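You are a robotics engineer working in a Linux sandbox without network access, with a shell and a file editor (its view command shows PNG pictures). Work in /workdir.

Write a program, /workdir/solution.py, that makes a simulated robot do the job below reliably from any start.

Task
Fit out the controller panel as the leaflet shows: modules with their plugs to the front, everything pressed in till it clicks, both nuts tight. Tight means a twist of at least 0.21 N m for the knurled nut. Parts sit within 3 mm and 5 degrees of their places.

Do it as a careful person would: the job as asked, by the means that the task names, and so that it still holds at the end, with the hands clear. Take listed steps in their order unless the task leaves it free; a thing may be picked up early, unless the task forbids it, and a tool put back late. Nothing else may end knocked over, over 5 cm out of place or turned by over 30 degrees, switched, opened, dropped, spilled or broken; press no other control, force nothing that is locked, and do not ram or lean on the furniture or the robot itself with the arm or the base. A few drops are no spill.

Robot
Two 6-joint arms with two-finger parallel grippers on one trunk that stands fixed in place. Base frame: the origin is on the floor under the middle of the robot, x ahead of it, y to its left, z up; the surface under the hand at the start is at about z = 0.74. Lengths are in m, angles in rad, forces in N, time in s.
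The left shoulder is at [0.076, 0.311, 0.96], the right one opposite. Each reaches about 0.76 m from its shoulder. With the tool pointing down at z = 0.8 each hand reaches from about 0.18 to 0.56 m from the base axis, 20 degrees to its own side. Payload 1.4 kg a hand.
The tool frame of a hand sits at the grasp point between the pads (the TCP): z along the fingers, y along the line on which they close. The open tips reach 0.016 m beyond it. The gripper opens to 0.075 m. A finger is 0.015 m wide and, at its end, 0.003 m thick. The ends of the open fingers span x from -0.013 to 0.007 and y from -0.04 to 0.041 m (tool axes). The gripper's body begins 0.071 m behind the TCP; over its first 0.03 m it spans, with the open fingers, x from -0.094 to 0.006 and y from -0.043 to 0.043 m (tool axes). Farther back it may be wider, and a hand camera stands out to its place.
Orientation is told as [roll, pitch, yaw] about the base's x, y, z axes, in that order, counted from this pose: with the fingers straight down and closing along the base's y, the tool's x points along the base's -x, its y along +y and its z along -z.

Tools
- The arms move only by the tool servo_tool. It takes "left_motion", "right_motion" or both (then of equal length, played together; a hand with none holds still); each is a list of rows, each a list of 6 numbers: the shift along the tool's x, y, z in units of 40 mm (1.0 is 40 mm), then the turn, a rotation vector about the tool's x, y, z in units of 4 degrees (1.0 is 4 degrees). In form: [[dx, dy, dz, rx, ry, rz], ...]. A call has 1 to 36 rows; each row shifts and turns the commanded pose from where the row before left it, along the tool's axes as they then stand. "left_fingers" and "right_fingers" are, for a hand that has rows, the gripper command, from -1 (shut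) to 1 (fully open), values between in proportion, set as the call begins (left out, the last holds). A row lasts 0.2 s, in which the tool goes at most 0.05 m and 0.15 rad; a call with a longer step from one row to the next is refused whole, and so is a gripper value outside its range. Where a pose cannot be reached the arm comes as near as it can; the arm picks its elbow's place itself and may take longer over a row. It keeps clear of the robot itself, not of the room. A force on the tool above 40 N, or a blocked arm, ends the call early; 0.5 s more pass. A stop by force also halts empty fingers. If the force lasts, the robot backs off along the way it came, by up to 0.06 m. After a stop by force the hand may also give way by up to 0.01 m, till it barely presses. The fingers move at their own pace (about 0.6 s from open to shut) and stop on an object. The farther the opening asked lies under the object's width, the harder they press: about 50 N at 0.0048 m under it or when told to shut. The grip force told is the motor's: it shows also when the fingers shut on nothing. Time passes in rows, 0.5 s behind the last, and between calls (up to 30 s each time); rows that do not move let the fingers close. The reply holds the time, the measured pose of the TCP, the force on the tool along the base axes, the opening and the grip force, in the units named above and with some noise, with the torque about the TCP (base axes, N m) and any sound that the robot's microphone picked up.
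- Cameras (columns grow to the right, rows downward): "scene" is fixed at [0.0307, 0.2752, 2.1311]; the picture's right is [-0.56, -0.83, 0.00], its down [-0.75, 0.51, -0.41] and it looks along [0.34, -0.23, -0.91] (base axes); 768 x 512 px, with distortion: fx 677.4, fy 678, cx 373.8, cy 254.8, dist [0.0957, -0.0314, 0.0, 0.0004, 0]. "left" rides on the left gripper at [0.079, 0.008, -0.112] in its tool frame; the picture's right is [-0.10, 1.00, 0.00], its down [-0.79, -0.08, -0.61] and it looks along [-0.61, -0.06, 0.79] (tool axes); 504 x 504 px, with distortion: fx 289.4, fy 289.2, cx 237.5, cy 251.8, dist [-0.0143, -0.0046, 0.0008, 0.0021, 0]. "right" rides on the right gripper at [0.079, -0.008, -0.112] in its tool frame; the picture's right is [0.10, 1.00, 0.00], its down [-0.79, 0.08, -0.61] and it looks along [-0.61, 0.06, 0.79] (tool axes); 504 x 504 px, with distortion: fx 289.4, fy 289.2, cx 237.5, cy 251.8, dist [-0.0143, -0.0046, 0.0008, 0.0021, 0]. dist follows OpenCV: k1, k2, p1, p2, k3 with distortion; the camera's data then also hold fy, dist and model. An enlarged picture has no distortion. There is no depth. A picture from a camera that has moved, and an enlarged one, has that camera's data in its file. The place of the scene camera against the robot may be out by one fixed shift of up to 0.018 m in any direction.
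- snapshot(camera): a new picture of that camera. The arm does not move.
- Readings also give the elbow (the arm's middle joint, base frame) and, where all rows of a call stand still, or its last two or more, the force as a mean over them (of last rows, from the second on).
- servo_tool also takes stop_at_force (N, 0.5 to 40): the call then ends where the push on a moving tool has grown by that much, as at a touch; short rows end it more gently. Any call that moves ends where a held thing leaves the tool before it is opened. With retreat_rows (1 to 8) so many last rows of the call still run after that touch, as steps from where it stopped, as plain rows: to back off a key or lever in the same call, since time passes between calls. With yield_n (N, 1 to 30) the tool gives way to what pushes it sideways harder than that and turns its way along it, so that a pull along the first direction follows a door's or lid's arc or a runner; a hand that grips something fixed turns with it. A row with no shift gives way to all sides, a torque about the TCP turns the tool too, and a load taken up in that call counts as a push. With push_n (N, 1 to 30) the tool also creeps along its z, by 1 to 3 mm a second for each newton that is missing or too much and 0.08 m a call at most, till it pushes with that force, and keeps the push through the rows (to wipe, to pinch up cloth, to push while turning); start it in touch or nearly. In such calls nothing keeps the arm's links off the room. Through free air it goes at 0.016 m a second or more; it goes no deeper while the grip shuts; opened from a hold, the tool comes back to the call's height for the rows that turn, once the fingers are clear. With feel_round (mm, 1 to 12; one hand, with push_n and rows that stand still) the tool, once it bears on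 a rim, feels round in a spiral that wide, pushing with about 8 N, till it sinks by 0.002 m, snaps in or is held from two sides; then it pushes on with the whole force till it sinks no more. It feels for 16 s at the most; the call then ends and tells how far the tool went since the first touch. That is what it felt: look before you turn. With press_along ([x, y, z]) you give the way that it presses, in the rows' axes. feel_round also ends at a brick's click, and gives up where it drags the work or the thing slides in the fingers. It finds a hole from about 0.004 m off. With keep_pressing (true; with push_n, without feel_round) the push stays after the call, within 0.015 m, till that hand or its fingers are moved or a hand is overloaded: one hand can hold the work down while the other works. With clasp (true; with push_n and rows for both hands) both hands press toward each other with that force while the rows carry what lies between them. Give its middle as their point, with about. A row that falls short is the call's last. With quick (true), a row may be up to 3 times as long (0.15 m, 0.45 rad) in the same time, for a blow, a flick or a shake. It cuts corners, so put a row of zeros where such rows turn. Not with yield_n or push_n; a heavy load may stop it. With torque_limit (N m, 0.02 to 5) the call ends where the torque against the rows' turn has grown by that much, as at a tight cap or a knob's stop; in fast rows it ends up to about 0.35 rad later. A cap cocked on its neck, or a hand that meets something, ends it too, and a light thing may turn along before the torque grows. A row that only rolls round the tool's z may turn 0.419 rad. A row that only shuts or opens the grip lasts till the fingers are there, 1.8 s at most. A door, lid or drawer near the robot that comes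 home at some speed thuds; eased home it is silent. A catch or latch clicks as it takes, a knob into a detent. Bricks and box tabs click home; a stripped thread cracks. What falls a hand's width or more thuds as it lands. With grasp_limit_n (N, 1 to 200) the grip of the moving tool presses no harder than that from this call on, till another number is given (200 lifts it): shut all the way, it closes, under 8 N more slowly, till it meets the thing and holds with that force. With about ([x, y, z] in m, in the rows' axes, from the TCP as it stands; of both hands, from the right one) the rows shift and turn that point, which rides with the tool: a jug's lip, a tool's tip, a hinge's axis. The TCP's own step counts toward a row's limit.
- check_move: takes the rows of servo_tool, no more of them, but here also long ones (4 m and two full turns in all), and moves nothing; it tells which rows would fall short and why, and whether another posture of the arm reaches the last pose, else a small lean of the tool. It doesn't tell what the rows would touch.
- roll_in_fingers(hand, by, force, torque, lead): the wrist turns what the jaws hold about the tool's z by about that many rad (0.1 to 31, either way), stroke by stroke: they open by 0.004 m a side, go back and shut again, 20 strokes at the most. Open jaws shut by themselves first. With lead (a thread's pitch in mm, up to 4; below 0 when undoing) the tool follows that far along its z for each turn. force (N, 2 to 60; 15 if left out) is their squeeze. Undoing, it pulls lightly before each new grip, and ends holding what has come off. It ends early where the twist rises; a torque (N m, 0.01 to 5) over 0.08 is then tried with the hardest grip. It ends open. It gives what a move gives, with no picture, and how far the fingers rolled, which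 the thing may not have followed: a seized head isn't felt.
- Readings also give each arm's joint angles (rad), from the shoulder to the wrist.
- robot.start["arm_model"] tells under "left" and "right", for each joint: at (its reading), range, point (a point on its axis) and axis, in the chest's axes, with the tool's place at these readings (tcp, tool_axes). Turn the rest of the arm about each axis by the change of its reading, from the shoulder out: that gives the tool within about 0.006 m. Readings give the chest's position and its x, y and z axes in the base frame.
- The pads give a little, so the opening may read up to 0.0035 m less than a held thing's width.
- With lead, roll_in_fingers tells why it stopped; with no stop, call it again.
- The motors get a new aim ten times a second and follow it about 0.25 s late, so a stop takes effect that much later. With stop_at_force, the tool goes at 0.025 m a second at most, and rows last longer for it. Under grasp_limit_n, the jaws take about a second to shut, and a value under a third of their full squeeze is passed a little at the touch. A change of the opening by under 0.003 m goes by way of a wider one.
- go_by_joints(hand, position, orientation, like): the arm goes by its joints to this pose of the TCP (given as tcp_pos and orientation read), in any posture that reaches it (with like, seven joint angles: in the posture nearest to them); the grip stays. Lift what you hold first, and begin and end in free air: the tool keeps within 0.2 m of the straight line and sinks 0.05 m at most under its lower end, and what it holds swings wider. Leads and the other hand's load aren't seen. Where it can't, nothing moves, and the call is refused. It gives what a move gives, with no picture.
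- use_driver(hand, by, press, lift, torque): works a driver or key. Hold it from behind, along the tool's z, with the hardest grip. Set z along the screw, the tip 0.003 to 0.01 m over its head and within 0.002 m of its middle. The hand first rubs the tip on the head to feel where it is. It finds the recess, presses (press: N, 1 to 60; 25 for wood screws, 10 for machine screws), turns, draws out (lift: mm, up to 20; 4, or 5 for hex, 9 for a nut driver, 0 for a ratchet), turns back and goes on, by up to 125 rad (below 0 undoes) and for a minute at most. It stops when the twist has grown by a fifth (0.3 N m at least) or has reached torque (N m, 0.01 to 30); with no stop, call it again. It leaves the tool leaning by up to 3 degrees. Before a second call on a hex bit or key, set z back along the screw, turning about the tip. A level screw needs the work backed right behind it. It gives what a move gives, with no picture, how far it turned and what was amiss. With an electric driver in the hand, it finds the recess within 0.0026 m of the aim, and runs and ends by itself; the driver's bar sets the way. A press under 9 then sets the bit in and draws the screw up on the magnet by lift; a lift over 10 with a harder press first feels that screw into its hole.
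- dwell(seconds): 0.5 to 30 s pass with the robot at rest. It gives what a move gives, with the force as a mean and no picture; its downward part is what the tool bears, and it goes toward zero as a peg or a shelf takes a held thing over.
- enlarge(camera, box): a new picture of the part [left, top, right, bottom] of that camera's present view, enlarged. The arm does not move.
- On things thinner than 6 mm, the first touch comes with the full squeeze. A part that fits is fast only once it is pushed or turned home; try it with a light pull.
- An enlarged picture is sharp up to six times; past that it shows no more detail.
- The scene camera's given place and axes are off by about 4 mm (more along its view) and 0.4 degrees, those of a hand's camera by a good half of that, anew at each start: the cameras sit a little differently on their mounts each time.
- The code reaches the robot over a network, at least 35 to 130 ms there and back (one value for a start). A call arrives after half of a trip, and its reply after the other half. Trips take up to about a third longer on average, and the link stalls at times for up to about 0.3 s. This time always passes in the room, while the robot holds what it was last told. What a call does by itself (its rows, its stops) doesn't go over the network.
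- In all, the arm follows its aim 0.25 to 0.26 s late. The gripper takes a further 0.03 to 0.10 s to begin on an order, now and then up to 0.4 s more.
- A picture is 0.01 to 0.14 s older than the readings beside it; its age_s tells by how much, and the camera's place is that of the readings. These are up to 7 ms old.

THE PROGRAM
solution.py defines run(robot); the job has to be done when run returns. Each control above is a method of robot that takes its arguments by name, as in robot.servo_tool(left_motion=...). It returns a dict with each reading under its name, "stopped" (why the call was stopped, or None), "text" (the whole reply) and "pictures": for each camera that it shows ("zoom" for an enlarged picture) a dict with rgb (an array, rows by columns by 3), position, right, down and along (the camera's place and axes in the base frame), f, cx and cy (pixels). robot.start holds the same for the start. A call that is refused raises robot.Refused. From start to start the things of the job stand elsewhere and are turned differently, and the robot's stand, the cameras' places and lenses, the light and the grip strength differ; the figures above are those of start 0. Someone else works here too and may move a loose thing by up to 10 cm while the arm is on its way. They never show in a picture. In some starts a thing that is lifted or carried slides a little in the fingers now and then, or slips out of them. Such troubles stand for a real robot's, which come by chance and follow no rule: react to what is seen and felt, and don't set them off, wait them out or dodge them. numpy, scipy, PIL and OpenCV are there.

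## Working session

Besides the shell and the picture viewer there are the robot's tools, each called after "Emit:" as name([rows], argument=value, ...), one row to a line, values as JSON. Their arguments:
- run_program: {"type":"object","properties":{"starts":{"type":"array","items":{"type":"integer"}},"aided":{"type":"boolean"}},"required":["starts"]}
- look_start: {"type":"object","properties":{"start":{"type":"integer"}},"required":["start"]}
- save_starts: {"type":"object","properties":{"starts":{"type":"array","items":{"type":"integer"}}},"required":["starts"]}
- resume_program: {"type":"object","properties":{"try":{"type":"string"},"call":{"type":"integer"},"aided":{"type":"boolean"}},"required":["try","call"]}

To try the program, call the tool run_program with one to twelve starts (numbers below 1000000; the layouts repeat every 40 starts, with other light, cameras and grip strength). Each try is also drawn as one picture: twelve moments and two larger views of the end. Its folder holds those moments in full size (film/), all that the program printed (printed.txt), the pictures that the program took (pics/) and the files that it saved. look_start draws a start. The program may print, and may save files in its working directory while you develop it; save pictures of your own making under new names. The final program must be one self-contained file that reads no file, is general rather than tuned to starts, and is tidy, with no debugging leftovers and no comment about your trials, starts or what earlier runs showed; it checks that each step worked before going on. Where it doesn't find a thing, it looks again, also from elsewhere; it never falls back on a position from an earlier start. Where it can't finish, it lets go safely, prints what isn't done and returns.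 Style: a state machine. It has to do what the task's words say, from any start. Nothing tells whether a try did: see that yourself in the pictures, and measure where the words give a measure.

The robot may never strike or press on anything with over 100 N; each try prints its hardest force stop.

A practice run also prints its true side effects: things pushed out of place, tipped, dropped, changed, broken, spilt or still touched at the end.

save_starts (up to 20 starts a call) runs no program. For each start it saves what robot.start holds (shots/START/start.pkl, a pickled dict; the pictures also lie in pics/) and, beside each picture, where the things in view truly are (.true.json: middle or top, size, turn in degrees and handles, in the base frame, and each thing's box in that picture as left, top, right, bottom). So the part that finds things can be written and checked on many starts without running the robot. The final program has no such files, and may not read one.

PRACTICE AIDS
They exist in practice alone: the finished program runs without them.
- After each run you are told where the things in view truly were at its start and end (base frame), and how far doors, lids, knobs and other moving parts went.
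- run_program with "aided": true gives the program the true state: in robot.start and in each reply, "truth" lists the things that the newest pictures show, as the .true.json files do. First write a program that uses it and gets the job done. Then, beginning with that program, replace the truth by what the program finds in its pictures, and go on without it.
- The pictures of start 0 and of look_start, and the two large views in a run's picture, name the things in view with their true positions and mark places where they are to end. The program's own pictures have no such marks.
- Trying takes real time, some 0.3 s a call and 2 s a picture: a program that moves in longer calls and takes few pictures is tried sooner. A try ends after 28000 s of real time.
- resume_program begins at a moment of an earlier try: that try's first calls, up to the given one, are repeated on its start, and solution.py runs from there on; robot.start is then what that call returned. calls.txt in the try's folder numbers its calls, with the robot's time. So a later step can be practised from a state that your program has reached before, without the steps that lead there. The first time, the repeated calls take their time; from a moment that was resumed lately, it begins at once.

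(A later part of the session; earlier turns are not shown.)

```bash
cd /workdir; cat src/e_hand.py src/f_find.py
```

```text
# ---------------------------------------------------------------- the hands

CLEAR_Z = TABLE_Z + 0.105
SEEN = 0.55


class Trouble(Exception):
    """A move was cut short, or the load was lost."""


class Hand(Arm):
    """An arm with its gripper and its camera, among the things on the table."""

    def __init__(self, robot, side, things):
        super().__init__(robot, side)
        self.things = things
        self.way = 1 if side == "left" else -1
        self.lens = Picture(robot.start["pictures"][side])
        self.mount = inv(self.chain.pose(self.q)) @ self.lens.pose
        self.load = self.hold = None
        self.parked = False

    # ------------------------------------------------------------ seeing

    def picture(self, points=None, margin=22):
        """A picture from the hand's camera: the whole view, or enlarged around the points."""
        if points is None:
            return Picture(self.robot.snapshot(camera=self.side)["pictures"][self.side], self.pose @ self.mount)
        self.lens.pose = self.pose @ self.mount
        pixels = self.lens.project(points)
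        low, high = pixels.min(0) - margin, pixels.max(0) + margin
        side = np.clip((high - low).max(), 110, self.lens.size.min())
        corner = np.clip((low + high - side) / 2, 0, self.lens.size - side)
        reply = self.robot.enlarge(camera=self.side, box=[int(v) for v in np.r_[corner, corner + side]])
        return Picture(reply["pictures"]["zoom"], self.pose @ self.mount, np.sqrt(self.lens.size.min() / side))

    def close_up(self, part, *poses):
        return self.picture(np.vstack([apply(pose, part.shape.corners) for pose in poses]), 40)

    def calibrate(self):
        """Finds how the camera truly sits on the hand from its view of the fingers."""
        doubt = doubt_of(2.5, 0.25)
        for opening in (FULL_OPENING, 30):
            self.grip(opening)
            edges = finger_edges(self.opening * MM)
            picture = self.picture(apply(self.pose, edges.table[:, :3]), 10)
            picture.pose = self.mount
            fit = find_pose([picture], edges, np.eye(4), doubt, picture.eye, good=1)
            if fit.score > SEEN:
                self.mount, doubt = inv(fit.pose) @ self.mount, fit.doubt + doubt_of(0.2, 0.02)

    def in_front(self, thing):
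        """What may hide a part of the thing from the camera."""
        pose = self.pose
        others = [(gripper_shape(round(self.opening), False), pose, 0.6 * MM)]
        for other in self.things:
            if other is self.load and other is not thing:
                others.append((other.shape, pose @ self.hold, 0.8 * MM))
            elif other is not thing and other.pose is not None:
                others.append((other.shape, other.pose, min(3 * MM, np.sqrt(other.doubt[0, 0])) - 0.2 * MM))
        return others

    def find(self, thing, picture, guess, doubt, point):
        picture.pose = self.pose @ self.mount
        return find_pose([picture], thing.shape, guess, doubt, point, self.in_front(thing))

    def sight(self, thing, picture, point=None):
        """Looks for a thing near its known pose and learns from it where the thing and the hand are."""
        point = thing.pose[:3, 3] if point is None else point
        doubt = self.doubt_at(point) + thing.doubt
        fit = self.find(thing, picture, thing.pose, doubt, point)
        if fit.score < SEEN and not thing.loose:
            fit = self.find(thing, picture, thing.pose, 6 * doubt, point)
        if fit.score < SEEN:
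            return False
        miss = np.r_[apply(fit.pose @ inv(thing.pose), point) - point, gap(thing.pose, fit.pose)[3:]]
        surprise = miss @ np.linalg.solve(doubt + fit.doubt, miss) / 25
        if surprise > 1 and thing.loose:
            thing.doubt = thing.doubt + np.outer(miss, miss)
        elif surprise > 1:
            self.doubt = self.doubt * min(surprise, 4)
        self.correct(thing, fit, point)
        return True

    def sight_load(self, picture, slide, twist, guesses=None):
        """Finds how the load lies in the fingers, where it may have slid by so many mm and degrees."""
        pose = self.pose
        doubt = doubt_of((slide, 0.8, slide), (1.2, twist, 1.2), pose[:3, :3])
        if guesses:
            doubt = doubt + doubt_of(2, (2, 2, 5))
        fit = max((self.find(self.load, picture, pose @ hold, doubt, pose[:3, 3]) for hold in guesses or [self.hold]),
                  key=lambda fit: fit.score)
        if fit.score > SEEN:
            self.hold = inv(pose) @ fit.pose
        return fit.score > SEEN

    def load_in_place(self):
        """Where the load is against the panel, from one close picture; None if the picture doesn't show it."""
        part, panel = self.load, self.load.panel
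        picture = self.close_up(part, self.pose @ self.hold, part.goal)
        fit = self.find(panel, picture, panel.pose, doubt_of(2, 0.6), part.goal[:3, 3])
        if fit.score > SEEN and (self.sight_load(picture, 1, 1) or self.sight_load(picture, 5, 8)):
            return panel.pose @ inv(fit.pose) @ self.pose @ self.hold
        return None

    # ------------------------------------------------------------ moving

    def send(self, aims, opening=None, still=0, **options):
        self.parked = False
        super().send(aims, opening, still, **options)
        if self.load and ("left the tool" in (self.reply["stopped"] or "") or self.opening < 4):
            raise Trouble("the part slipped out of the fingers")

    def grip(self, opening, **options):
        self.send(self.aim, opening, still=1, **options)

    def move(self, poses, speed=1.0, opening=None, still=0):
        """Goes through free air along the poses."""
        self.glide(poses, speed, opening, still)
        if "left the tool" in (self.reply["stopped"] or ""):
            self.glide(poses, speed, opening, still)
        if self.reply["stopped"]:
            raise Trouble(self.reply["stopped"])

    def lift(self, height, speed=0.4):
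        self.move([raised(self.pose, height * MM)], speed)

    def aloft(self, pose):
        """The pose, raised as far as needed for the gripper and its load to pass over all parts."""
        lowest = apply(pose, gripper_shape(round(self.opening)).corners)[:, 2].min()
        if self.load:
            lowest = min(lowest, apply(pose @ self.hold, self.load.shape.corners)[:, 2].min())
        return raised(pose, max(0.0, CLEAR_Z - lowest))

    def travel(self, goal, opening=None, still=2):
        """Goes up, across and down to the goal."""
        first, last = self.aloft(self.pose), self.aloft(goal)
        ends = self.solve(np.array([first, last]))
        across = [self.aloft(self.pose_at(q, self.sense)) for q in np.linspace(*ends, 7)[1:-1]]
        self.move([first] + across + [last, goal], opening=opening, still=still)

    def park(self):
        if not self.parked:
            self.travel(frame((0.2, 0.42 * self.way, 0.9)) @ leaning(0.9 * self.way, -10 * DEG), still=0)
            self.parked = True

    def look_at(self, point):
        """Goes to where the camera looks down on a point of the table; gives its picture."""
        outward = point[:2] - self.chain.points[0, :2]
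        poses = np.array([frame((*(point[:2] - back * unit(outward)), height))
                          @ leaning(np.arctan2(outward[1], outward[0]), np.arctan2(back + 0.05, 0.33) - 32 * DEG)
                          for back, height in ((0.04, 0.92), (0.12, 0.92), (0.2, 0.91), (0.28, 0.9), (0.36, 0.89))])
        self.travel(poses[np.argmax(np.minimum(self.slack(poses), 0.15))], FULL_OPENING, still=3)
        return self.picture()

    def relax(self):
        """Takes the push off, so that nothing jumps when the fingers open."""
        rest = self.q + self.lag[:, 0]
        self.send([(self.aim + rest) / 2, rest])

    def release(self, margin):
        self.load = None
        self.grip(self.opening + margin)


class Descent:
    """A short way straight down onto a pose of the tool. It is run again and again in the same manner,
    so that the joints' friction errs alike each time and the miss that was seen can be taken out."""

    def __init__(self, hand, goal, point):
        self.hand, self.point = hand, point
        self.path = hand.solve(np.array([raised(goal, height * MM) for height in (14, 10, 6, 2, -2)]))
        self.jacobian = hand.chain.jacobian(self.path[-1], point)
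        travel = self.path[-1] - self.path[0]
        leftward = self.jacobian[:2].T @ [np.sin(self.path[-1, 0]), np.cos(self.path[-1, 0])]
        way = np.sign(np.where(np.abs(travel) > 6e-3, travel, leftward + travel))
        rest, width = hand.lag.T
        self.lead = rest + width * way
        self.swing = way * (2 * width + np.where(np.abs(travel) > 6e-3, 0, 8e-3))
        self.runs = 0

    def pushing(self, force, torque=(0, 0, 0), sunk=0.0):
        """The aim at which the tool, sunk so many mm, pushes with this force."""
        return (self.path[-1] + self.lead + (self.path[-1] - self.path[-2]) * sunk / 4
                + self.hand.bend(self.path[-1], force, self.point, torque))

    @property
    def hardest(self):
        """The hardest push down that the arm takes without counting as blocked."""
        chain = self.hand.chain
        step = gap(chain.pose(self.path[-1]), chain.pose(self.pushing(-15 * UP)))
        return 15 * min(0.112 / np.linalg.norm(step[:3]), 18 * DEG / np.linalg.norm(step[3:]), 1.3)

    def run(self, force=3.0):
        hand, top = self.hand, self.path[0] + self.lead
        rising = [hand.q + hand.lag[:, 0], (hand.q + self.path[0]) / 2 + self.lead - 0.7 * self.swing]
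        self.hand.send(rising[self.runs == 0:] + [top - self.swing, top - self.swing, top - self.swing / 3]
                       + list(self.path + self.lead) + [self.pushing(-share * force * UP) for share in (0.5, 1)])
        self.runs += 1

    def take_out(self, miss):
        self.lead = self.lead - np.linalg.solve(self.jacobian, miss * (1, 1, 0, 1, 1, 1)) * (1 if self.runs < 2 else 0.7)

    def press(self, force, sunk, steer=(0, 0), wiggle=0.0, twist=0.0):
        """Pushes down with a growing force, steering and wiggling sideways by so many newtons."""
        aims = []
        for i, share in enumerate(np.linspace(0, 1, 10 if wiggle else 5)):
            sideways = np.multiply(steer, 1 - share) + wiggle * (share < 1) * np.array([np.cos(1.3 * i), np.sin(1.3 * i)])
            down = min(force, 4 + (force - 4) * share * (1.6 if wiggle else 1))
            aims.append(self.pushing((*sideways, -down), UP * twist * np.sin(0.9 * i) * (share < 1), sunk * share))
        self.hand.send(aims)


# ---------------------------------------------------------------- searching the table

WORK_AREA = np.array([[0.17, -0.62], [0.92, 0.62]])
MAT_HUE = 165.0
HUES = {"red": (1, 15), "orange": (26, 10), "yellow": (49, 14), "green": (128, 20), "teal": (186, 11),
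        "blue": (221, 20), "mat": (MAT_HUE, 12)}
TINTS = ["dark", "pale", *HUES]


def ramp(x, low, high):
    return np.clip((x - low) / (high - low), 0, 1)


def tints(rgb, mat_hue=MAT_HUE, mat_level=110.0):
    """How much each pixel looks like each tint, judged against the mat's hue and brightness."""
    hue, vivid, value = np.moveaxis(cv2.cvtColor(np.asarray(rgb, np.float32), cv2.COLOR_RGB2HSV), -1, 0)
    hue = hue - (mat_hue - MAT_HUE) * ramp(np.abs(hue - mat_hue), 60, 30)
    level = value / mat_level
    vivid = ramp(vivid, 0.3, 0.45) * ramp(level, 0.15, 0.3)
    maps = [(1 - vivid) * ramp(level, 0.95, 0.65), (1 - vivid) * ramp(level, 0.5, 0.75)]
    maps += [vivid / (1 + (wrapped(hue - middle, 360) / width) ** 6) for middle, width in HUES.values()]
    return np.array(maps, np.float32)


@functools.lru_cache(maxsize=None)
def tint_of(colour):
    return int(tints([[colour]]).argmax())


class Overview(Picture):
    """Pictures taken from one spot, redrawn as one view straight down on the work area."""

    def __init__(self, pictures, pixel=0.8 * MM):
        eye = pictures[0].eye
        columns, rows = ((WORK_AREA[1] - WORK_AREA[0]) / pixel).astype(int)[::-1]
        cy, cx = (WORK_AREA[1] - eye[:2]) / pixel
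        super().__init__({"rgb": np.zeros((rows, columns, 3)), "position": eye, "right": (0, -1, 0), "down": (-1, 0, 0),
                          "along": (0, 0, -1), "f": (eye[2] - TABLE_Z) / pixel, "cx": cx, "cy": cy})
        self.cell = 2 * pixel
        grid = np.mgrid[:rows, :columns].transpose(1, 2, 0)
        points = np.dstack([WORK_AREA[1] - grid * pixel, np.full((rows, columns), TABLE_Z)]).astype(np.float32)
        shown = np.zeros((rows, columns), bool)
        for picture in pictures:
            pixels = picture.project(points)
            inside = picture.inside(pixels, 1)
            colours = picture.sample(pixels[inside])
            both = shown[inside]
            self.rgb[inside] = colours * (self.rgb[inside][both].mean() / colours[both].mean() if both.any() else 1)
            shown |= inside
        small = cv2.resize(self.rgb, (columns // 2, rows // 2), interpolation=cv2.INTER_AREA)
        hue, vivid, value = np.moveaxis(cv2.cvtColor(small, cv2.COLOR_RGB2HSV), -1, 0)
        mat = (vivid > 0.4) & (np.abs(hue - MAT_HUE) < 22) & (value > 20)
        if not mat.any():
            mat = value > 0
        near = cv2.GaussianBlur(np.dstack([value * mat, mat]).astype(np.float32), (0, 0), 30)
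        level = (near[..., 0] + 0.02 * np.median(value[mat])) / (near[..., 1] + 0.02)
        self.tints = tints(small, np.median(hue[mat]), level) * shown[:rows // 2 * 2:2, :columns // 2 * 2:2]

    def lightness(self, shape, pose):
        """How bright the top of a shape's first solid is."""
        corners = apply(pose, shape.solids[0][2])
        top = corners[np.argsort(-corners[:, 2])[:4]]
        points = (top.mean(0) + np.linspace(0.3, 0.85, 4)[:, None, None] * (top - top.mean(0))).reshape(-1, 3)
        return np.median(self.sample(self.project(points)).mean(1))

    def cells(self, points):
        """Where the points lie in the maps of the tints."""
        return self.project(points) / 2 - 0.25

    def point_at(self, cell, height):
        ray = self.rays(2 * np.asarray(cell, float) + 0.5)[0]
        return self.eye + ray * (TABLE_Z + height - self.eye[2]) / ray[2]

    def draw(self, bodies, corner=(0, 0), size=None):
        """The tint that the shapes would show in each cell, or -1."""
        drawing = np.full(self.tints.shape[1:] if size is None else size[::-1], -1, np.int8)
        solids = [(apply(pose, solid[2]), paint) for shape, pose in bodies
                  for solid, paint in zip(shape.solids, shape.paints) if paint is not None]
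        for points, paint in sorted(solids, key=lambda solid: solid[0][:, 2].max()):
            hull = cv2.convexHull(np.round((self.cells(points).clip(-2000, 2000) - corner) * 8).astype(np.int32))
            cv2.fillConvexPoly(drawing, hull, tint_of(paint), cv2.LINE_8, 3)
        return drawing


def resting_poses(thing):
    """The ways in which a thing can lie on the table, as poses around the spot under its first solid."""
    attitudes = [((0, 0, 0), thing.kind.period if isinstance(thing, Part) else 2 * np.pi)]
    if isinstance(thing, Part) and thing.kind.foot:
        attitudes += [((np.pi / 2, 0, 0), 2 * np.pi), ((0, np.pi / 2, 0), 2 * np.pi)]
    step = min(20 * DEG, 14 * MM / np.linalg.norm(thing.shape.corners[:, :2], axis=1).max())
    poses = []
    for rotvec, period in attitudes:
        middle = turn(rotvec) @ thing.shape.solids[0][2].mean(0)
        lying = frame(-np.r_[middle[:2], (thing.shape.corners @ turn(rotvec).T)[:, 2].min()], turn(rotvec))
        poses += [yawed(yaw) @ lying for yaw in np.linspace(0, period, max(1, round(period / step)), endpoint=False)]
    return poses


def likely_poses(view, thing, known):
    """Blob by blob, the poses at which the thing would best explain the colours that no known thing explains."""
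    shape = thing.shape
    explained = view.draw([(other.shape, other.pose) for other in known])
    free = {tint: view.tints[tint] * (1 - cv2.dilate((explained == tint).astype(np.uint8), np.ones((3, 3))))
            for tint in dict.fromkeys(tint_of(paint) for paint in shape.paints if paint is not None)}
    _, width, length = np.sort(np.ptp(shape.solids[0][2], axis=0)) / view.cell
    main = next(iter(free.values()))
    blobs = cv2.GaussianBlur(main, (0, 0), 0.3 * width) - cv2.GaussianBlur(main, (0, 0), 0.8 * width)
    peaks = np.argwhere((blobs == ndimage.maximum_filter(blobs, int(width))) & (blobs > 0.06))
    leeway = int(0.5 * length - 0.25 * width) + 4
    border = int(2 * np.ptp(shape.corners, axis=0).max() / view.cell) + 2 * leeway
    free = {tint: np.pad(values, border) for tint, values in free.items()}
    for peak in sorted(peaks, key=lambda peak: -blobs[tuple(peak)])[:16]:
        found = []
        for resting in resting_poses(thing):
            height = apply(resting, shape.solids[0][2])[:, 2].mean()
            spot = view.point_at(peak[::-1], height)
            pose = frame((*spot[:2], TABLE_Z)) @ resting
            cells = view.cells(apply(pose, shape.corners))
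            corner, size = cells.min(0).astype(int) - 4, np.ptp(cells, axis=0).astype(int) + 10
            if size.max() + leeway > border:
                continue
            (left, top), (right, bottom) = corner - leeway + border, corner + size + leeway + border
            stamp = view.draw([(shape, pose)], corner, size)
            ring = cv2.dilate((stamp >= 0).astype(np.uint8), np.ones((7, 7))) > (stamp >= 0)
            score = sum(cv2.matchTemplate(values[top:bottom, left:right],
                                          np.float32((stamp == tint) / (stamp >= 0).sum() - 0.8 * ring / ring.sum()),
                                          cv2.TM_CCORR) for tint, values in free.items())
            _, fill, _, slide = cv2.minMaxLoc(score)
            found.append((fill, frame(view.point_at(peak[::-1] + slide - leeway, height) - spot) @ pose))
        yield [entry for entry in sorted(found, key=lambda entry: -entry[0])[:4] if entry[0] > 0.25]


def support(thing, pose, known):
    """How far a resting pose has to be lifted onto what lies under it, and the doubt about the pose then."""
    if not isinstance(thing, Part):
        return 0.0, doubt_of((8, 8, 0.3), (0.2, 0.2, 6))
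    if thing.kind is BAR:
        return 5 * MM, doubt_of((10, 8, 5), (15, 3, 6), pose[:3, :3])
    middle = apply(pose, thing.shape.corners.mean(0))
    for other in known:
        top = other.shape.top_under(apply(inv(other.pose), middle))
        if not other.loose and top > 0:
            if other.name == f"{thing.kind.name} rack" and tilt_of(pose) < 0.1:
                return top - thing.kind.foot * MM, doubt_of((8, 8, 0.5), (0.7, 0.7, 8))
            return top, doubt_of((8, 8, 5), (12, 12, 12))
    return 0.0, doubt_of((8, 8, 0.5), (0.7, 0.7, 12))


def search(view, thing, known):
    """Looks for a thing all over a view; gives the best fit, with its score lowered where colours don't fit."""
    others = [(other.shape, other.pose, -0.5 * MM) for other in known]
    best = Fit(None)
    for poses in likely_poses(view, thing, known):
        for fill, pose in poses:
            height, doubt = support(thing, pose, known)
            ray = view.eye - pose[:3, 3]
            pose = frame(ray * height / ray[2]) @ pose
            fit = fit_pose([view], thing.shape, pose, doubt, others, (7, 4, 3))
            fit.score *= min(1.0, 0.4 + fill) * (0.8 + 0.2 * fill)
            best = fit if fit.score > best.score else best
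        if best.score > 0.8:
            break
    return best
```

```bash
cd /workdir; cat src/g_plan.py
```

```text
# ---------------------------------------------------------------- planning a move

class Terrain:
    """The heights of the things on the table, each grown by a few margins."""

    MARGINS = (0, 2, 5, 12)

    def __init__(self, things):
        heights = np.zeros((np.ptp(WORK_AREA, axis=0) / MM).astype(int), np.uint8)
        solids = [apply(thing.pose, solid[2]) for thing in things if thing.pose is not None
                  for solid in thing.shape.solids]
        for points in sorted(solids, key=lambda points: points[:, 2].max()):
            hull = cv2.convexHull(np.round((points[:, :2] - WORK_AREA[0])[:, ::-1] / MM * 8).astype(np.int32))
            cv2.fillConvexPoly(heights, hull, round((points[:, 2].max() - TABLE_Z) / MM), cv2.LINE_8, 3)
        heights = cv2.erode(heights, np.ones((2, 2)))
        discs = [cv2.getStructuringElement(cv2.MORPH_ELLIPSE, (2 * m + 1, 2 * m + 1)) for m in self.MARGINS]
        self.heights = [cv2.dilate(heights, disc) for disc in discs]

    def crowding(self, poses, points):
        """For each pose, into how many of the margins the points reach."""
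        counts = [np.zeros(0, int)]
        last = np.array(self.heights[0].shape) - 1
        for first in range(0, len(poses), 300):
            some = poses[first:first + 300, :3]
            places = np.float32((some[..., :3] @ points.T + some[..., 3:] - np.r_[WORK_AREA[0], TABLE_Z][:, None]) / MM)
            pose, point = np.nonzero(places[:, 2] < self.heights[0].max() + 6)
            x, y, z = places[pose, :, point].T
            cells = (x + 1).astype(int).clip(0, last[0]), (y + 1).astype(int).clip(0, last[1])
            counts.append(sum(np.bincount(pose[z < heights[cells] + np.where(heights[cells] > 0, margin / 3, 0) - 0.3],
                                          minlength=len(some)) > 0
                              for margin, heights in zip(self.MARGINS, self.heights)))
        return np.concatenate(counts)


class Grips:
    """Ways to grip a part: the tool's poses in the part's frame before and after the fingers shut."""

    def __init__(self, rows):
        self.rows = rows
        self.entry, self.held = (np.reshape([row[i] for row in rows], (-1, 4, 4)) for i in (0, 1))
        self.span, self.width, self.cost = (np.array([row[i] for row in rows], float) for i in (2, 3, 4))

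    def only(self, indices):
        return Grips([self.rows[i] for i in indices])


def upward_axis(pose):
    axis = np.abs(pose[2, :3]).argmax()
    return tuple(np.eye(3)[axis] * np.sign(pose[2, axis]))


@functools.lru_cache(maxsize=None)
def grips_of(kind, up, fine=True):
    """The grips on a part that lies with this axis upward; the coarse ones are enough for looking ahead."""
    body = kind.make(PAINT["grey"]).solids[0][2]
    level = np.roll(up, 1)
    rows = []
    for heading in np.arange(0, 360, 15 if kind is NUT else 90) * DEG:
        forward = turned_about(np.array(up), heading, level)
        box = frame(body.mean(0), np.c_[forward, np.cross(up, forward), up])
        length, width, height = np.ptp(apply(inv(box), body), axis=0) / MM
        depths = [depth for depth in kind.depths if depth < height + 6] or [height - 1]
        if width > 60:
            continue
        for lean in range(-60, 71, 5 if fine else 15):
            tool = leaning(0, lean * DEG)
            x, _, z = apply(tool, PAD).T
            for depth in depths if fine else depths[::2]:
                lift = height / 2 - depth - z.min()
                touching = np.abs(z + lift) < height / 2
                for ahead in np.array([0, -0.15, -0.3, 0.15] if fine and kind is not NUT else [0]) * length:
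                    forth = ahead - x[touching].mean()
                    area = (touching & (np.abs(x + forth) < length / 2)).sum() * 1.5 ** 2
                    cost = ((max(depths) - depth) / 6 + abs(ahead) / 10 + abs(lean - 20) / 40 + max(0, 140 - area) / 60)
                    for skew in kind.skews if fine else [0]:
                        span = min(width / np.cos(skew * DEG) + 1.7 * depth * abs(np.tan(skew * DEG)), 62)
                        entry, held = (box @ shift(ahead) @ yawed(angle) @ shift(forth - ahead, 0, lift) @ tool
                                       for angle in (skew * DEG, 0))
                        rows.append((entry, held, round(span), round(width), cost + abs(skew) / 12, (heading, lean)))
    return Grips(rows)


class Move:
    """One hand takes a part with a grip and brings it to a target, which is its seat or a stand on the table."""

    def __init__(self, hand, part, grip, target, final, cost):
        self.hand, self.part, self.target, self.final, self.cost = hand, part, target, final, cost
        self.entry, self.held, self.span, self.width = grip[:4]


def strain(hand, poses, openings, terrain):
    """How awkward each tool pose is; endless where it is out of reach or the gripper would hit something."""
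    openings = np.broadcast_to(openings, poses.shape[:-2])
    slack = np.minimum(hand.slack(poses), hand.slack(raised(poses, 40 * MM)) + 0.03)
    cost = np.where(slack > 0.05, 8 * np.maximum(0.25 - slack, 0), np.inf)
    for opening in np.unique(openings[np.isfinite(cost)]):
        shape = gripper_shape(round(opening))
        these = np.isfinite(cost) & (openings == opening)
        cost[these] += np.where((poses[these][:, 2, :3] @ shape.corners.T).min(1) + poses[these][:, 2, 3]
                                < TABLE_Z, np.inf, 0)
        these &= np.isfinite(cost)
        cost[these] += np.array([0, 0.2, 0.8, 2, np.inf])[terrain.crowding(poses[these], shape.skin)]
    return cost


def seats_of(part):
    """The poses in which the hand may leave a part at its place, with what each costs."""
    if part.kind is NUT:
        return np.array([raised(part.goal, NUT.touch * MM) @ yawed(yaw * DEG) for yaw in range(0, 360, 10)]), np.zeros(36)
    seats = [(np.eye(4), 0)]
    if part.kind is MODULE:
        seats += [(shift(z=6) @ frame(R=turn([roll * DEG, 0, 0])), 1.5) for roll in (-4.5, 4.5)]
    else:
        seats += [(shift(z=8), 0.3)] if part.kind is BAR else [(shift(z=2.5), 1.5)]
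        seats += [(seat @ yawed(np.pi), cost) for seat, cost in seats]
    return np.array([part.goal @ seat for seat, _ in seats]), np.array([cost for _, cost in seats])


def seating_cost(hand, part, held, widths, terrain):
    """For each seat and each grip, how awkward it is to leave the part there."""
    seats, costs = seats_of(part)
    cost = strain(hand, seats[:, None] @ held, widths + 2, terrain) + costs[:, None]
    if part.kind is NUT:
        cost = np.max([np.roll(cost, step, axis=0) for step in range(10)], axis=0)
    return seats, cost


def stands_for(part, terrain, any_way):
    """Poses on the free table near the robot in which a part can be put down."""
    turns = [(0, 0, 0)] if part.kind is not FUSE else []
    if any_way and part.kind.foot:
        turns += [(90, 0, 0), (-90, 0, 0), (0, 90, 0), (0, -90, 0)]
    stands = [frame((x, y, TABLE_Z - (part.shape.corners @ R.T)[:, 2].min()), turn(UP * yaw * DEG) @ R)
              for R in (turn(np.array(rotvec) * DEG) for rotvec in turns)
              for x in (0.36, 0.43) for y in np.linspace(-0.24, 0.24, 5)
              for yaw in range(0, 360, 30 if part.kind.period else 360)]
    stands = np.reshape(stands, (-1, 4, 4))
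    footprint = part.shape.skin[::4]
    return stands[terrain.crowding(stands + np.outer(np.r_[UP, 0], (0, 0, 0, 0.2 * MM)), footprint) == 0]


class Planner:
    """Finds the next move that brings a part nearer to its seat, among the other things as they lie."""

    def __init__(self, hands, part, things):
        self.hands, self.part = hands, part
        self.terrain = Terrain([thing for thing in things if thing is not part])
        self.known_stands = {}

    def takes(self, hand, grips):
        return grips.cost + strain(hand, self.part.pose @ grips.entry, grips.span + 8, self.terrain)

    def to_seat(self):
        """The best move straight to the seat, if there is one."""
        moves = []
        for hand in self.hands:
            grips = grips_of(self.part.kind, upward_axis(self.part.pose))
            seats, _ = seats_of(self.part)
            grips = grips.only(np.flatnonzero((hand.slack(seats[:, None] @ grips.held) > 0.05).any(0)))
            taking = self.takes(hand, grips)
            grips, taking = grips.only(np.flatnonzero(np.isfinite(taking))), taking[np.isfinite(taking)]
            seats, seating = seating_cost(hand, self.part, grips.held, grips.width, self.terrain)
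            moves += self.cheapest(hand, grips, seats, taking + seating, True)
        return min(moves, key=lambda move: move.cost, default=None)

    def cheapest(self, hand, grips, targets, costs, final):
        if not np.isfinite(costs).any():
            return []
        target, grip = np.unravel_index(costs.argmin(), costs.shape)
        return [Move(hand, self.part, grips.rows[grip], targets[target], final, costs.min())]

    def stands(self, any_way):
        """The stands, and for each what the way on from there to the seat costs."""
        if any_way in self.known_stands:
            return self.known_stands[any_way]
        stands = stands_for(self.part, self.terrain, any_way)
        grips = Grips([row for up in {upward_axis(stand) for stand in stands}
                       for row in grips_of(self.part.kind, up, False).rows])
        onward = np.full(len(stands), np.inf)
        links = [(grips.cost + strain(hand, stands[:, None] @ grips.held, grips.span + 8, self.terrain),
                  seating_cost(hand, self.part, grips.held, grips.width, self.terrain)[1].min(0))
                 for hand in self.hands]
        for _ in range(3):
            for handling, seating in links:
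                rest = np.minimum(seating, 5 + (handling + onward[:, None]).min(0, initial=np.inf))
                onward = np.minimum(onward, (handling + rest).min(1, initial=np.inf))
        self.known_stands[any_way] = stands, onward
        return stands, onward

    def to_stand(self, any_way):
        """The best move to a stand from which the part can go on, if there is one."""
        stands, onward = self.stands(any_way)
        stands, onward = stands[np.isfinite(onward)], onward[np.isfinite(onward)]
        moves = []
        for hand in self.hands:
            grips = grips_of(self.part.kind, upward_axis(self.part.pose))
            taking = self.takes(hand, grips)
            best = {grips.rows[i][5]: i for i in np.argsort(-taking) if np.isfinite(taking[i])}
            grips, taking = grips.only(best.values()), taking[list(best.values())]
            leaving = strain(hand, stands[:, None] @ grips.held, grips.span + 8, self.terrain)
            moves += self.cheapest(hand, grips, stands, 4 + taking + leaving + 0.7 * onward[:, None], False)
        return min(moves, key=lambda move: move.cost, default=None)

    def next_move(self):
        return self.to_seat() or self.to_stand(False) or self.to_stand(True)

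    def with_load(self, hand):
        """The best move for the part as it lies in the fingers, if there is one."""
        held, width = inv(hand.hold), round(hand.opening + 1)
        grips = Grips([(held, held, width, width, 0.0)])
        moves = self.cheapest(hand, grips, *seating_cost(hand, self.part, grips.held, grips.width, self.terrain), True)
        for any_way, limit in ((False, np.inf), (True, np.inf), (True, 50)):
            if not moves:
                stands, onward = self.stands(any_way)
                leaving = strain(hand, stands[:, None] @ grips.held, width + 8, self.terrain)
                moves = self.cheapest(hand, grips, stands, leaving + np.minimum(onward, limit)[:, None], False)
        return moves[0] if moves else None
```

```bash
cd /workdir; cat src/h_job.py
```

```text
# ---------------------------------------------------------------- the job

FOUND = 0.56
THREAD_PITCH = 1.25
TIGHT = 0.36


class Job:
    """The state machine. Each state is a method that does one step, checks it and gives the next state."""

    def __init__(self, robot):
        self.robot = robot
        self.panel = Thing("panel", panel_shape())
        self.waiting = parts_list(self.panel)
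        self.fixtures = [Thing("plug rack", rack_shape(192, 9)), Thing("fuse rack", rack_shape(114, 14)),
                         Thing("rest", rest_shape())]
        self.things = [self.panel] + self.fixtures + self.waiting
        self.hands = [Hand(robot, side, self.things) for side in HANDS]
        self.scene_fix = np.eye(4)
        self.ghosts = []
        self.tries = collections.Counter()
        self.part = self.hand = self.move = self.planner = None

    def run(self):
        state = self.survey
        while state is not None:
            self.tries[state.__name__] += 1
            try:
                state = state() if self.tries[state.__name__] <= 12 else self.finish()
            except (Trouble, self.robot.Refused) as trouble:
                print(f"{state.__name__}: {trouble}")
                state = None if state == self.finish else self.recover

    # ------------------------------------------------------------ looking

    def scene_view(self):
        """The scene camera's view of the work area, sharpened by enlarged pictures, with both arms out of the way."""
        for hand in self.hands:
            hand.park()
        whole = Picture(self.robot.snapshot(camera="scene")["pictures"]["scene"])
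        pixels = whole.project([(x, y, TABLE_Z + 0.02) for x in (0.31, 0.83) for y in (-0.48, 0.48)])
        low, high = pixels.min(0).clip(0, whole.size), pixels.max(0).clip(0, whole.size)
        size = whole.size * whole.focal[0] * 0.75 * MM / np.linalg.norm(whole.eye - (0.57, 0, TABLE_Z))
        counts = np.ceil((high - low) / (0.9 * size)).astype(int)
        pictures = [whole]
        for corner in itertools.product(*map(np.linspace, low, high - size, counts)):
            reply = self.robot.enlarge(camera="scene", box=[int(v) for v in np.r_[corner, corner + size]])
            pictures.append(Picture(reply["pictures"]["zoom"]))
        for picture in pictures:
            picture.pose = self.scene_fix @ picture.pose
        return Overview(pictures)

    def search_for(self, things, view, doubt, ghosts=()):
        """Searches a view for the things, the larger ones first, and notes those that it shows."""
        order = ["module", "rack", "bar", "relay", "fuse", "plug", "nut", "rest"]
        old = {thing: thing.pose for thing in things}
        for thing in things:
            thing.pose = None
        for thing in sorted(things, key=lambda thing: order.index(thing.name.split()[-1])):
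            fit = search(view, thing, [other for other in self.things if other.pose is not None] + list(ghosts))
            if fit.score > (FOUND if thing.loose else 0.35):
                thing.lies(fit.pose, fit.doubt + doubt)
        for kind in (MODULE, PLUG):
            self.tell_grey_from_white([part for part in self.waiting if part.kind is kind and part.pose is not None
                                       and part.colour in ("grey", "white")], view)
        for thing, pose in old.items():
            if thing.pose is None and pose is not None and not any(
                    other.pose is not None and other.loose and np.linalg.norm(other.pose[:3, 3] - pose[:3, 3]) < 15 * MM
                    for other in self.things):
                thing.pose = pose

    @staticmethod
    def tell_grey_from_white(pair, view):
        if len(pair) == 2:
            grey, white = (view.lightness(part.shape, part.pose) for part in pair)
            if grey > 1.1 * white > 20:
                pair[0].pose, pair[1].pose = pair[1].pose, pair[0].pose

    def search_by_hand(self, hand, point):
        """Looks down on a point of the table with a hand's camera and searches there for what is missing."""
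        self.use(hand)
        picture = hand.look_at(np.asarray(point))
        hand.sight(self.panel, picture)
        picture.pose = hand.pose @ hand.mount
        missing = [thing for thing in self.things if thing.pose is None]
        self.search_for(missing, Overview([picture]), doubt_of((6, 6, 1), (0.5, 0.5, 2)))

    def use(self, hand):
        self.hand = hand
        for other in self.hands:
            if other is not hand:
                other.park()

    def survey(self):
        """Finds the panel, and by it how the scene camera truly stands, and then all other things."""
        view = self.scene_view()
        fit = search(view, self.panel, [])
        if fit.score < 0.45:
            return self.survey_by_hand
        seen = fit_pose([view], self.panel.shape, fit.pose, doubt_of((10, 10, 12), (0.5, 0.5, 1)), (), (7, 4, 3, 3)).pose
        self.panel.lies(frame((*seen[:2, 3], TABLE_Z)) @ yawed(yaw_of(seen)), doubt_of(0.15, 0.07))
        self.scene_fix = self.panel.pose @ inv(seen)
        view.pose = self.scene_fix @ view.pose
        self.search_for(self.things[1:], view, doubt_of((2.5, 2.5, 0.3), (0.3, 0.3, 2)))
        return self.calibrate

    def survey_by_hand(self):
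        """Looks for the panel with the hands' cameras, where the scene camera doesn't show it."""
        for hand, y in itertools.product(self.hands, (0.05, 0.25)):
            self.use(hand)
            fit = search(Overview([hand.look_at(np.array([0.55, y * hand.way]))]), self.panel, [])
            if fit.score > 0.4:
                self.panel.lies(frame((*fit.pose[:2, 3], TABLE_Z)) @ yawed(yaw_of(fit.pose)), doubt_of(0.15, 0.07))
                return self.calibrate
        return self.finish

    def calibrate(self):
        """Lets each hand learn how its camera sits and how far its arm is out, by looking at the panel."""
        for hand in self.hands:
            self.use(hand)
            hand.calibrate()
            seen = 0
            for x, y, z, lean in ((-105, 100, 190, 10), (-25, 30, 140, 35)):
                hand.travel(self.panel.pose @ shift(x, y * hand.way, z) @ leaning(0, lean * DEG), FULL_OPENING, 3)
                seen += hand.sight(self.panel, hand.picture())
            if not seen:
                return self.survey
        return self.tour

    def find(self):
        """Looks for all waiting parts anew with the scene camera."""
        self.search_for(list(self.waiting), self.scene_view(), doubt_of((3, 3, 0.3), (0.3, 0.3, 2)), self.ghosts)
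        return self.tour

    def tour(self):
        """Goes over the table with the hands' cameras for as long as a part is missing."""
        spots = [(0.52, 0.32), (0.68, 0.3), (0.55, 0.03), (0.36, 0.12), (0.36, 0.42)]
        visits = [(hand, (x, y * hand.way)) for (x, y), hand in itertools.product(spots, self.hands)]
        for hand, point in visits:
            if all(part.pose is not None for part in self.waiting):
                break
            self.search_by_hand(hand, point)
        return self.choose

    def look_around(self):
        """The part isn't where it was known to be: looks for it around there."""
        part = self.part
        ghost = Thing("ghost", part.shape, True).lies(part.pose)
        part.pose = None
        self.search_by_hand(self.hand, ghost.pose[:2, 3])
        if part.pose is not None:
            return self.choose
        self.ghosts = self.ghosts[-3:] + [ghost]
        return self.find

    # ------------------------------------------------------------ choosing

    def choose(self):
        """Takes up the next part in the leaflet's order; of two like parts, the one that is easier to get."""
        if not self.waiting:
            return self.finish
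        self.part = part = self.waiting[0]
        twin = next((other for other in self.waiting[1:] if other.name == part.name and other.pose is not None), None)
        if twin is not None:
            costs = []
            for _ in range(2):
                move = None if part.pose is None else self.plan_for(part).next_move()
                costs.append(np.inf if move is None else move.cost)
                self.swap(part, twin)
            if costs[1] < costs[0] or part.pose is None:
                self.swap(part, twin)
        return self.find if part.pose is None else self.plan

    @staticmethod
    def swap(part, twin):
        part.pose, part.doubt, twin.pose, twin.doubt = twin.pose, twin.doubt, part.pose, part.doubt

    def plan_for(self, part, things=None):
        return Planner(self.hands, part, self.things if things is None else things)

    def plan(self):
        """Finds a move for the part or, where loose parts are in the way, for one of these."""
        self.planner = self.plan_for(self.part)
        if self.part is self.waiting[0]:
            self.move = self.planner.next_move()
        else:
            self.move = self.planner.to_stand(False) or self.planner.to_stand(True)
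        if self.move is not None:
            self.use(self.move.hand)
            return self.approach
        move = self.plan_for(self.part, [thing for thing in self.things if not thing.loose]).next_move()
        if move is not None:
            poses = np.array([self.part.pose @ move.entry, move.target @ move.held])
            for other in self.waiting:
                if other is not self.part and not np.isfinite(
                        strain(move.hand, poses, [move.span + 8, move.width + 2], Terrain([other]))).all():
                    self.part = other
                    return self.plan
        return self.find

    # ------------------------------------------------------------ picking up

    def above(self, height):
        """The tool's pose for the planned grip, raised till the fingertips are so many mm over the part."""
        pose = self.part.pose @ self.move.entry
        top = apply(self.part.pose, self.part.shape.corners)[:, 2].max()
        return raised(pose, top + height * MM - apply(pose, PAD * MM)[:, 2].min())

    def approach(self):
        """Goes over the part and makes sure that it is still there."""
        hand, part, move = self.hand, self.part, self.move
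        openings = np.minimum(move.span + np.array([18, 13, 8]), FULL_OPENING)
        costs = strain(hand, np.array([part.pose @ move.entry] * 3), openings, self.planner.terrain)
        hand.travel(self.above(25), openings[np.argmin(costs + [0, 0.3, 1])])
        planned = part.pose
        if not hand.sight(part, hand.picture()):
            return self.look_around
        moved = gap(planned, part.pose)
        return self.plan if np.linalg.norm(moved[:3]) > 8 * MM or np.linalg.norm(moved[3:]) > 10 * DEG else self.pick

    def pick(self):
        """Lowers the fingers around the part, shuts them and lifts it."""
        hand, part, move = self.hand, self.part, self.move
        for height in (6, 3):
            hand.move([self.above(height)], 0.5 if height > 3 else 0.2)
            if not hand.sight(part, hand.close_up(part, part.pose)):
                return self.look_around
            aside = (inv(self.above(height)) @ hand.pose)[1, 3] / MM
            if abs(aside) < (hand.opening - move.span) / 2 - 2.5:
                break
        hand.move([part.pose @ move.entry], 0.2)
        short = gap(part.pose @ move.entry, hand.pose)[2]
        if short > 1.5 * MM:
            hand.move([raised(part.pose @ move.entry, -0.5 * short)], 0.2)
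        if gap(part.pose @ move.entry, hand.pose)[2] > 5 * MM:
            hand.lift(30)
            return self.plan
        found = inv(hand.pose) @ part.pose
        aligned = frame(((inv(move.held) @ move.entry @ found)[:3, 3] - inv(move.held)[:3, 3]) * (1, 0, 1)) @ inv(move.held)
        hand.send(hand.aim, 0, still=3)
        if not move.width - 4 < hand.opening < move.span + 3:
            hand.grip(min(move.span + 12, FULL_OPENING))
            hand.lift(30)
            return self.look_around
        hand.load, hand.hold = part, aligned
        origin, part.pose = part.pose, None
        hand.lift(45, 0.5)
        picture = hand.close_up(part, hand.pose @ hand.hold)
        skewed = [between(aligned, found, share) for share in np.linspace(0, 1, 5)] if move.span > move.width else None
        if hand.sight_load(picture, 3, 3, skewed) or hand.sight_load(picture, 8, 15):
            return self.carry
        self.move.target = origin
        return self.set_down

    def carry(self):
        """Chooses where to take the part, as it now lies in the fingers."""
        self.move = self.planner.with_load(self.hand)
        if self.move is None:
            return self.finish
        if not self.move.final:
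            return self.set_down
        return self.hover

    def set_down(self):
        """Stands the part on the table, to be taken anew."""
        hand, part, target = self.hand, self.part, self.move.target
        hand.travel(raised(target, 25 * MM) @ inv(hand.hold))
        hand.sight_load(hand.close_up(part, hand.pose @ hand.hold), 3, 4)
        hand.move([raised(target, 14 * MM) @ inv(hand.hold)], 0.3)
        Descent(hand, target @ inv(hand.hold), target[:3, 3]).run(2.0)
        hand.relax()
        spot = (hand.pose @ hand.hold)[:3, 3]
        part.lies(frame((*spot[:2], target[2, 3]), target[:3, :3]), doubt_of((6, 6, 0.5), (0.7, 0.7, 4)))
        hand.release(8)
        hand.lift(30)
        return self.choose

    # ------------------------------------------------------------ fitting

    def over_seat(self, height):
        """The tool's pose with the part so many mm above where it first touches the panel."""
        part, target = self.part, self.move.target
        return raised(target, part.goal[2, 3] + (part.kind.touch + height) * MM - target[2, 3]) @ inv(self.hand.hold)

    def hover(self):
        """Brings the part over its seat and measures both."""
        hand, part = self.hand, self.part
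        point = raised(part.goal, part.kind.touch * MM)[:3, 3]
        hand.travel(self.over_seat(32))
        picture, hold = hand.picture(), hand.hold
        seen = hand.sight_load(picture, 2, 2) or hand.sight_load(picture, 8, 15)
        if not (hand.sight(self.panel, picture, point) and seen):
            hand.lift(20)
            return self.hover
        if np.linalg.norm(gap(hold, hand.hold)[3:]) > 6 * DEG:
            return self.carry
        hand.move([self.over_seat(15)], 0.3)
        picture = hand.close_up(part, hand.pose @ hand.hold, part.goal)
        hand.sight(self.panel, picture, point)
        hand.sight_load(picture, 1, 1)
        return self.insert

    def insert(self):
        """Lands the part on its socket until it is seen to be in line, then presses it in."""
        hand, part, target = self.hand, self.part, self.move.target
        touch = part.kind.touch
        aim = self.over_seat(0) @ hand.hold
        descent = Descent(hand, self.over_seat(0), aim[:3, 3])
        partly = target[2, 3] - part.goal[2, 3] > 4 * MM and part.kind is MODULE
        hand.sounds.clear()
        for attempt in range(9):
            descent.run()
            pose = hand.load_in_place()
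            if pose is None:
                break
            miss = gap(aim, pose)
            aside = np.abs(apply(pose, part.shape.corners[[0]] * 0)[0, :2] - aim[:2, 3]).max() / MM
            if part.kind is BAR:
                aside += abs(miss[5]) * BAR_HOLE
            if miss[2] < -1.2 * MM or aside < 1.6 + 0.1 * attempt:
                if part.kind is NUT:
                    self.descent = descent
                    return self.screw
                force = 7 if partly else 6 if part.kind is BAR else descent.hardest
                steer = -2 * unit(miss[:2]) * (aside > 0.6)
                for wiggle in (0, 1.5):
                    descent.press(force, touch, steer, wiggle, 0.1 * wiggle * (part.kind is BAR))
                    if hand.heard("snap"):
                        return self.let_go
                    sunk = hand.load_in_place()
                    if sunk is not None and (aim[2, 3] - sunk[2, 3] > (12 if part.kind is BAR else 2.5 if partly else touch - 1.2) * MM):
                        return self.let_go
                if sunk is not None and aim[2, 3] - sunk[2, 3] > 3.5 * MM and part.kind is not BAR:
                    return self.let_go
            descent.take_out(miss)
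        hand.relax()
        hand.lift(25)
        return self.hover

    def let_go(self):
        hand, part = self.hand, self.part
        hand.relax()
        part.lies(hand.pose @ hand.hold, doubt_of(2, 2))
        hand.release(5)
        hand.lift(32)
        return self.check

    def check(self):
        """Looks whether the part sits in its place, and whether it has clicked."""
        hand, part = self.hand, self.part
        held = part.pose
        seat = nudged(held, -part.off_seat(held))
        picture = hand.close_up(part, seat, raised(seat, 10 * MM))
        hand.sight(self.panel, picture, seat[:3, 3])
        fit = hand.find(part, picture, raised(seat, 1 * MM), doubt_of((1, 1, 4), 2), seat[:3, 3])
        if fit.score < SEEN:
            return self.look_around
        part.pose = fit.pose
        off = part.off_seat(fit.pose)
        if np.abs(off[:2]).max() > 3.5 * MM or off[2] > (part.kind.touch - 1) * MM or np.linalg.norm(off[3:]) > 9 * DEG:
            return self.choose
        clicked = hand.heard("snap") or part.kind is BAR or self.tries["press"] >= 2
        return self.fitted if clicked and off[2] < 2 * MM else self.press

    def press(self):
        """Presses the part home with the shut fingertips."""
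        part = self.part
        top = apply(part.goal, (4 * MM * (part.kind is MODULE), 0, part.kind.height * MM))
        top[2] = apply(part.pose, (0, 0, part.kind.height * MM))[2]
        poses = np.array([frame(top) @ shift(*-apply(tool, FINGER_TIP)) @ tool for tool in
                          (leaning(yaw * DEG, lean * DEG) for yaw in range(-45, 46, 15) for lean in range(10, 61, 5))])
        terrain = Terrain([thing for thing in self.things if thing is not part])
        costs = [strain(hand, raised(poses, 2 * MM), 0, terrain) + 3 * poses[:, 2, 2] + 3 + (hand is not self.hand)
                 for hand in self.hands]
        side, best = np.unravel_index(np.argmin(costs), np.shape(costs))
        hand = self.hands[side]
        self.use(hand)
        hand.travel(raised(poses[best], 16 * MM), 0)
        hand.sight(self.panel, hand.picture(), top)
        descent = Descent(hand, poses[best], top)
        hand.sounds.clear()
        descent.run()
        for wiggle in (0, 1.5):
            if not hand.heard("snap"):
                descent.press(descent.hardest, 5, wiggle=wiggle)
        hand.relax()
        hand.move([raised(hand.pose, 20 * MM)], 0.4, 40)
        return self.check

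    def fitted(self):
        """Counts the part as one with the panel from now on."""
        self.panel.shape = self.panel.shape.joined(self.part.shape, self.part.seat)
        self.waiting.remove(self.part)
        self.things.remove(self.part)
        self.tries.clear()
        return self.choose

    # ------------------------------------------------------------ trouble and the end

    def recover(self):
        """After a move was cut short: backs off upward, and carries on or looks anew."""
        hand = self.hand
        if hand is None or self.panel.pose is None:
            return self.survey
        if hand.load and (hand.opening < 4 or "left the tool" in (hand.reply["stopped"] or "")):
            hand.load = None
        hand.send(hand.q + hand.lag[:, 0], None if hand.load else min(hand.opening + 8, FULL_OPENING))
        hand.glide([hand.aloft(raised(hand.pose, 20 * MM))], 0.5)
        return self.carry if hand.load else self.find

    def finish(self):
        """Puts down what a hand still holds, takes both hands away and tells what isn't done."""
        if self.waiting:
            print("Not done:", ", ".join(part.name for part in self.waiting))
        else:
            print("The panel is fitted out.")
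        for hand in self.hands:
            hand.park()


def run(robot):
    Job(robot).run()
```

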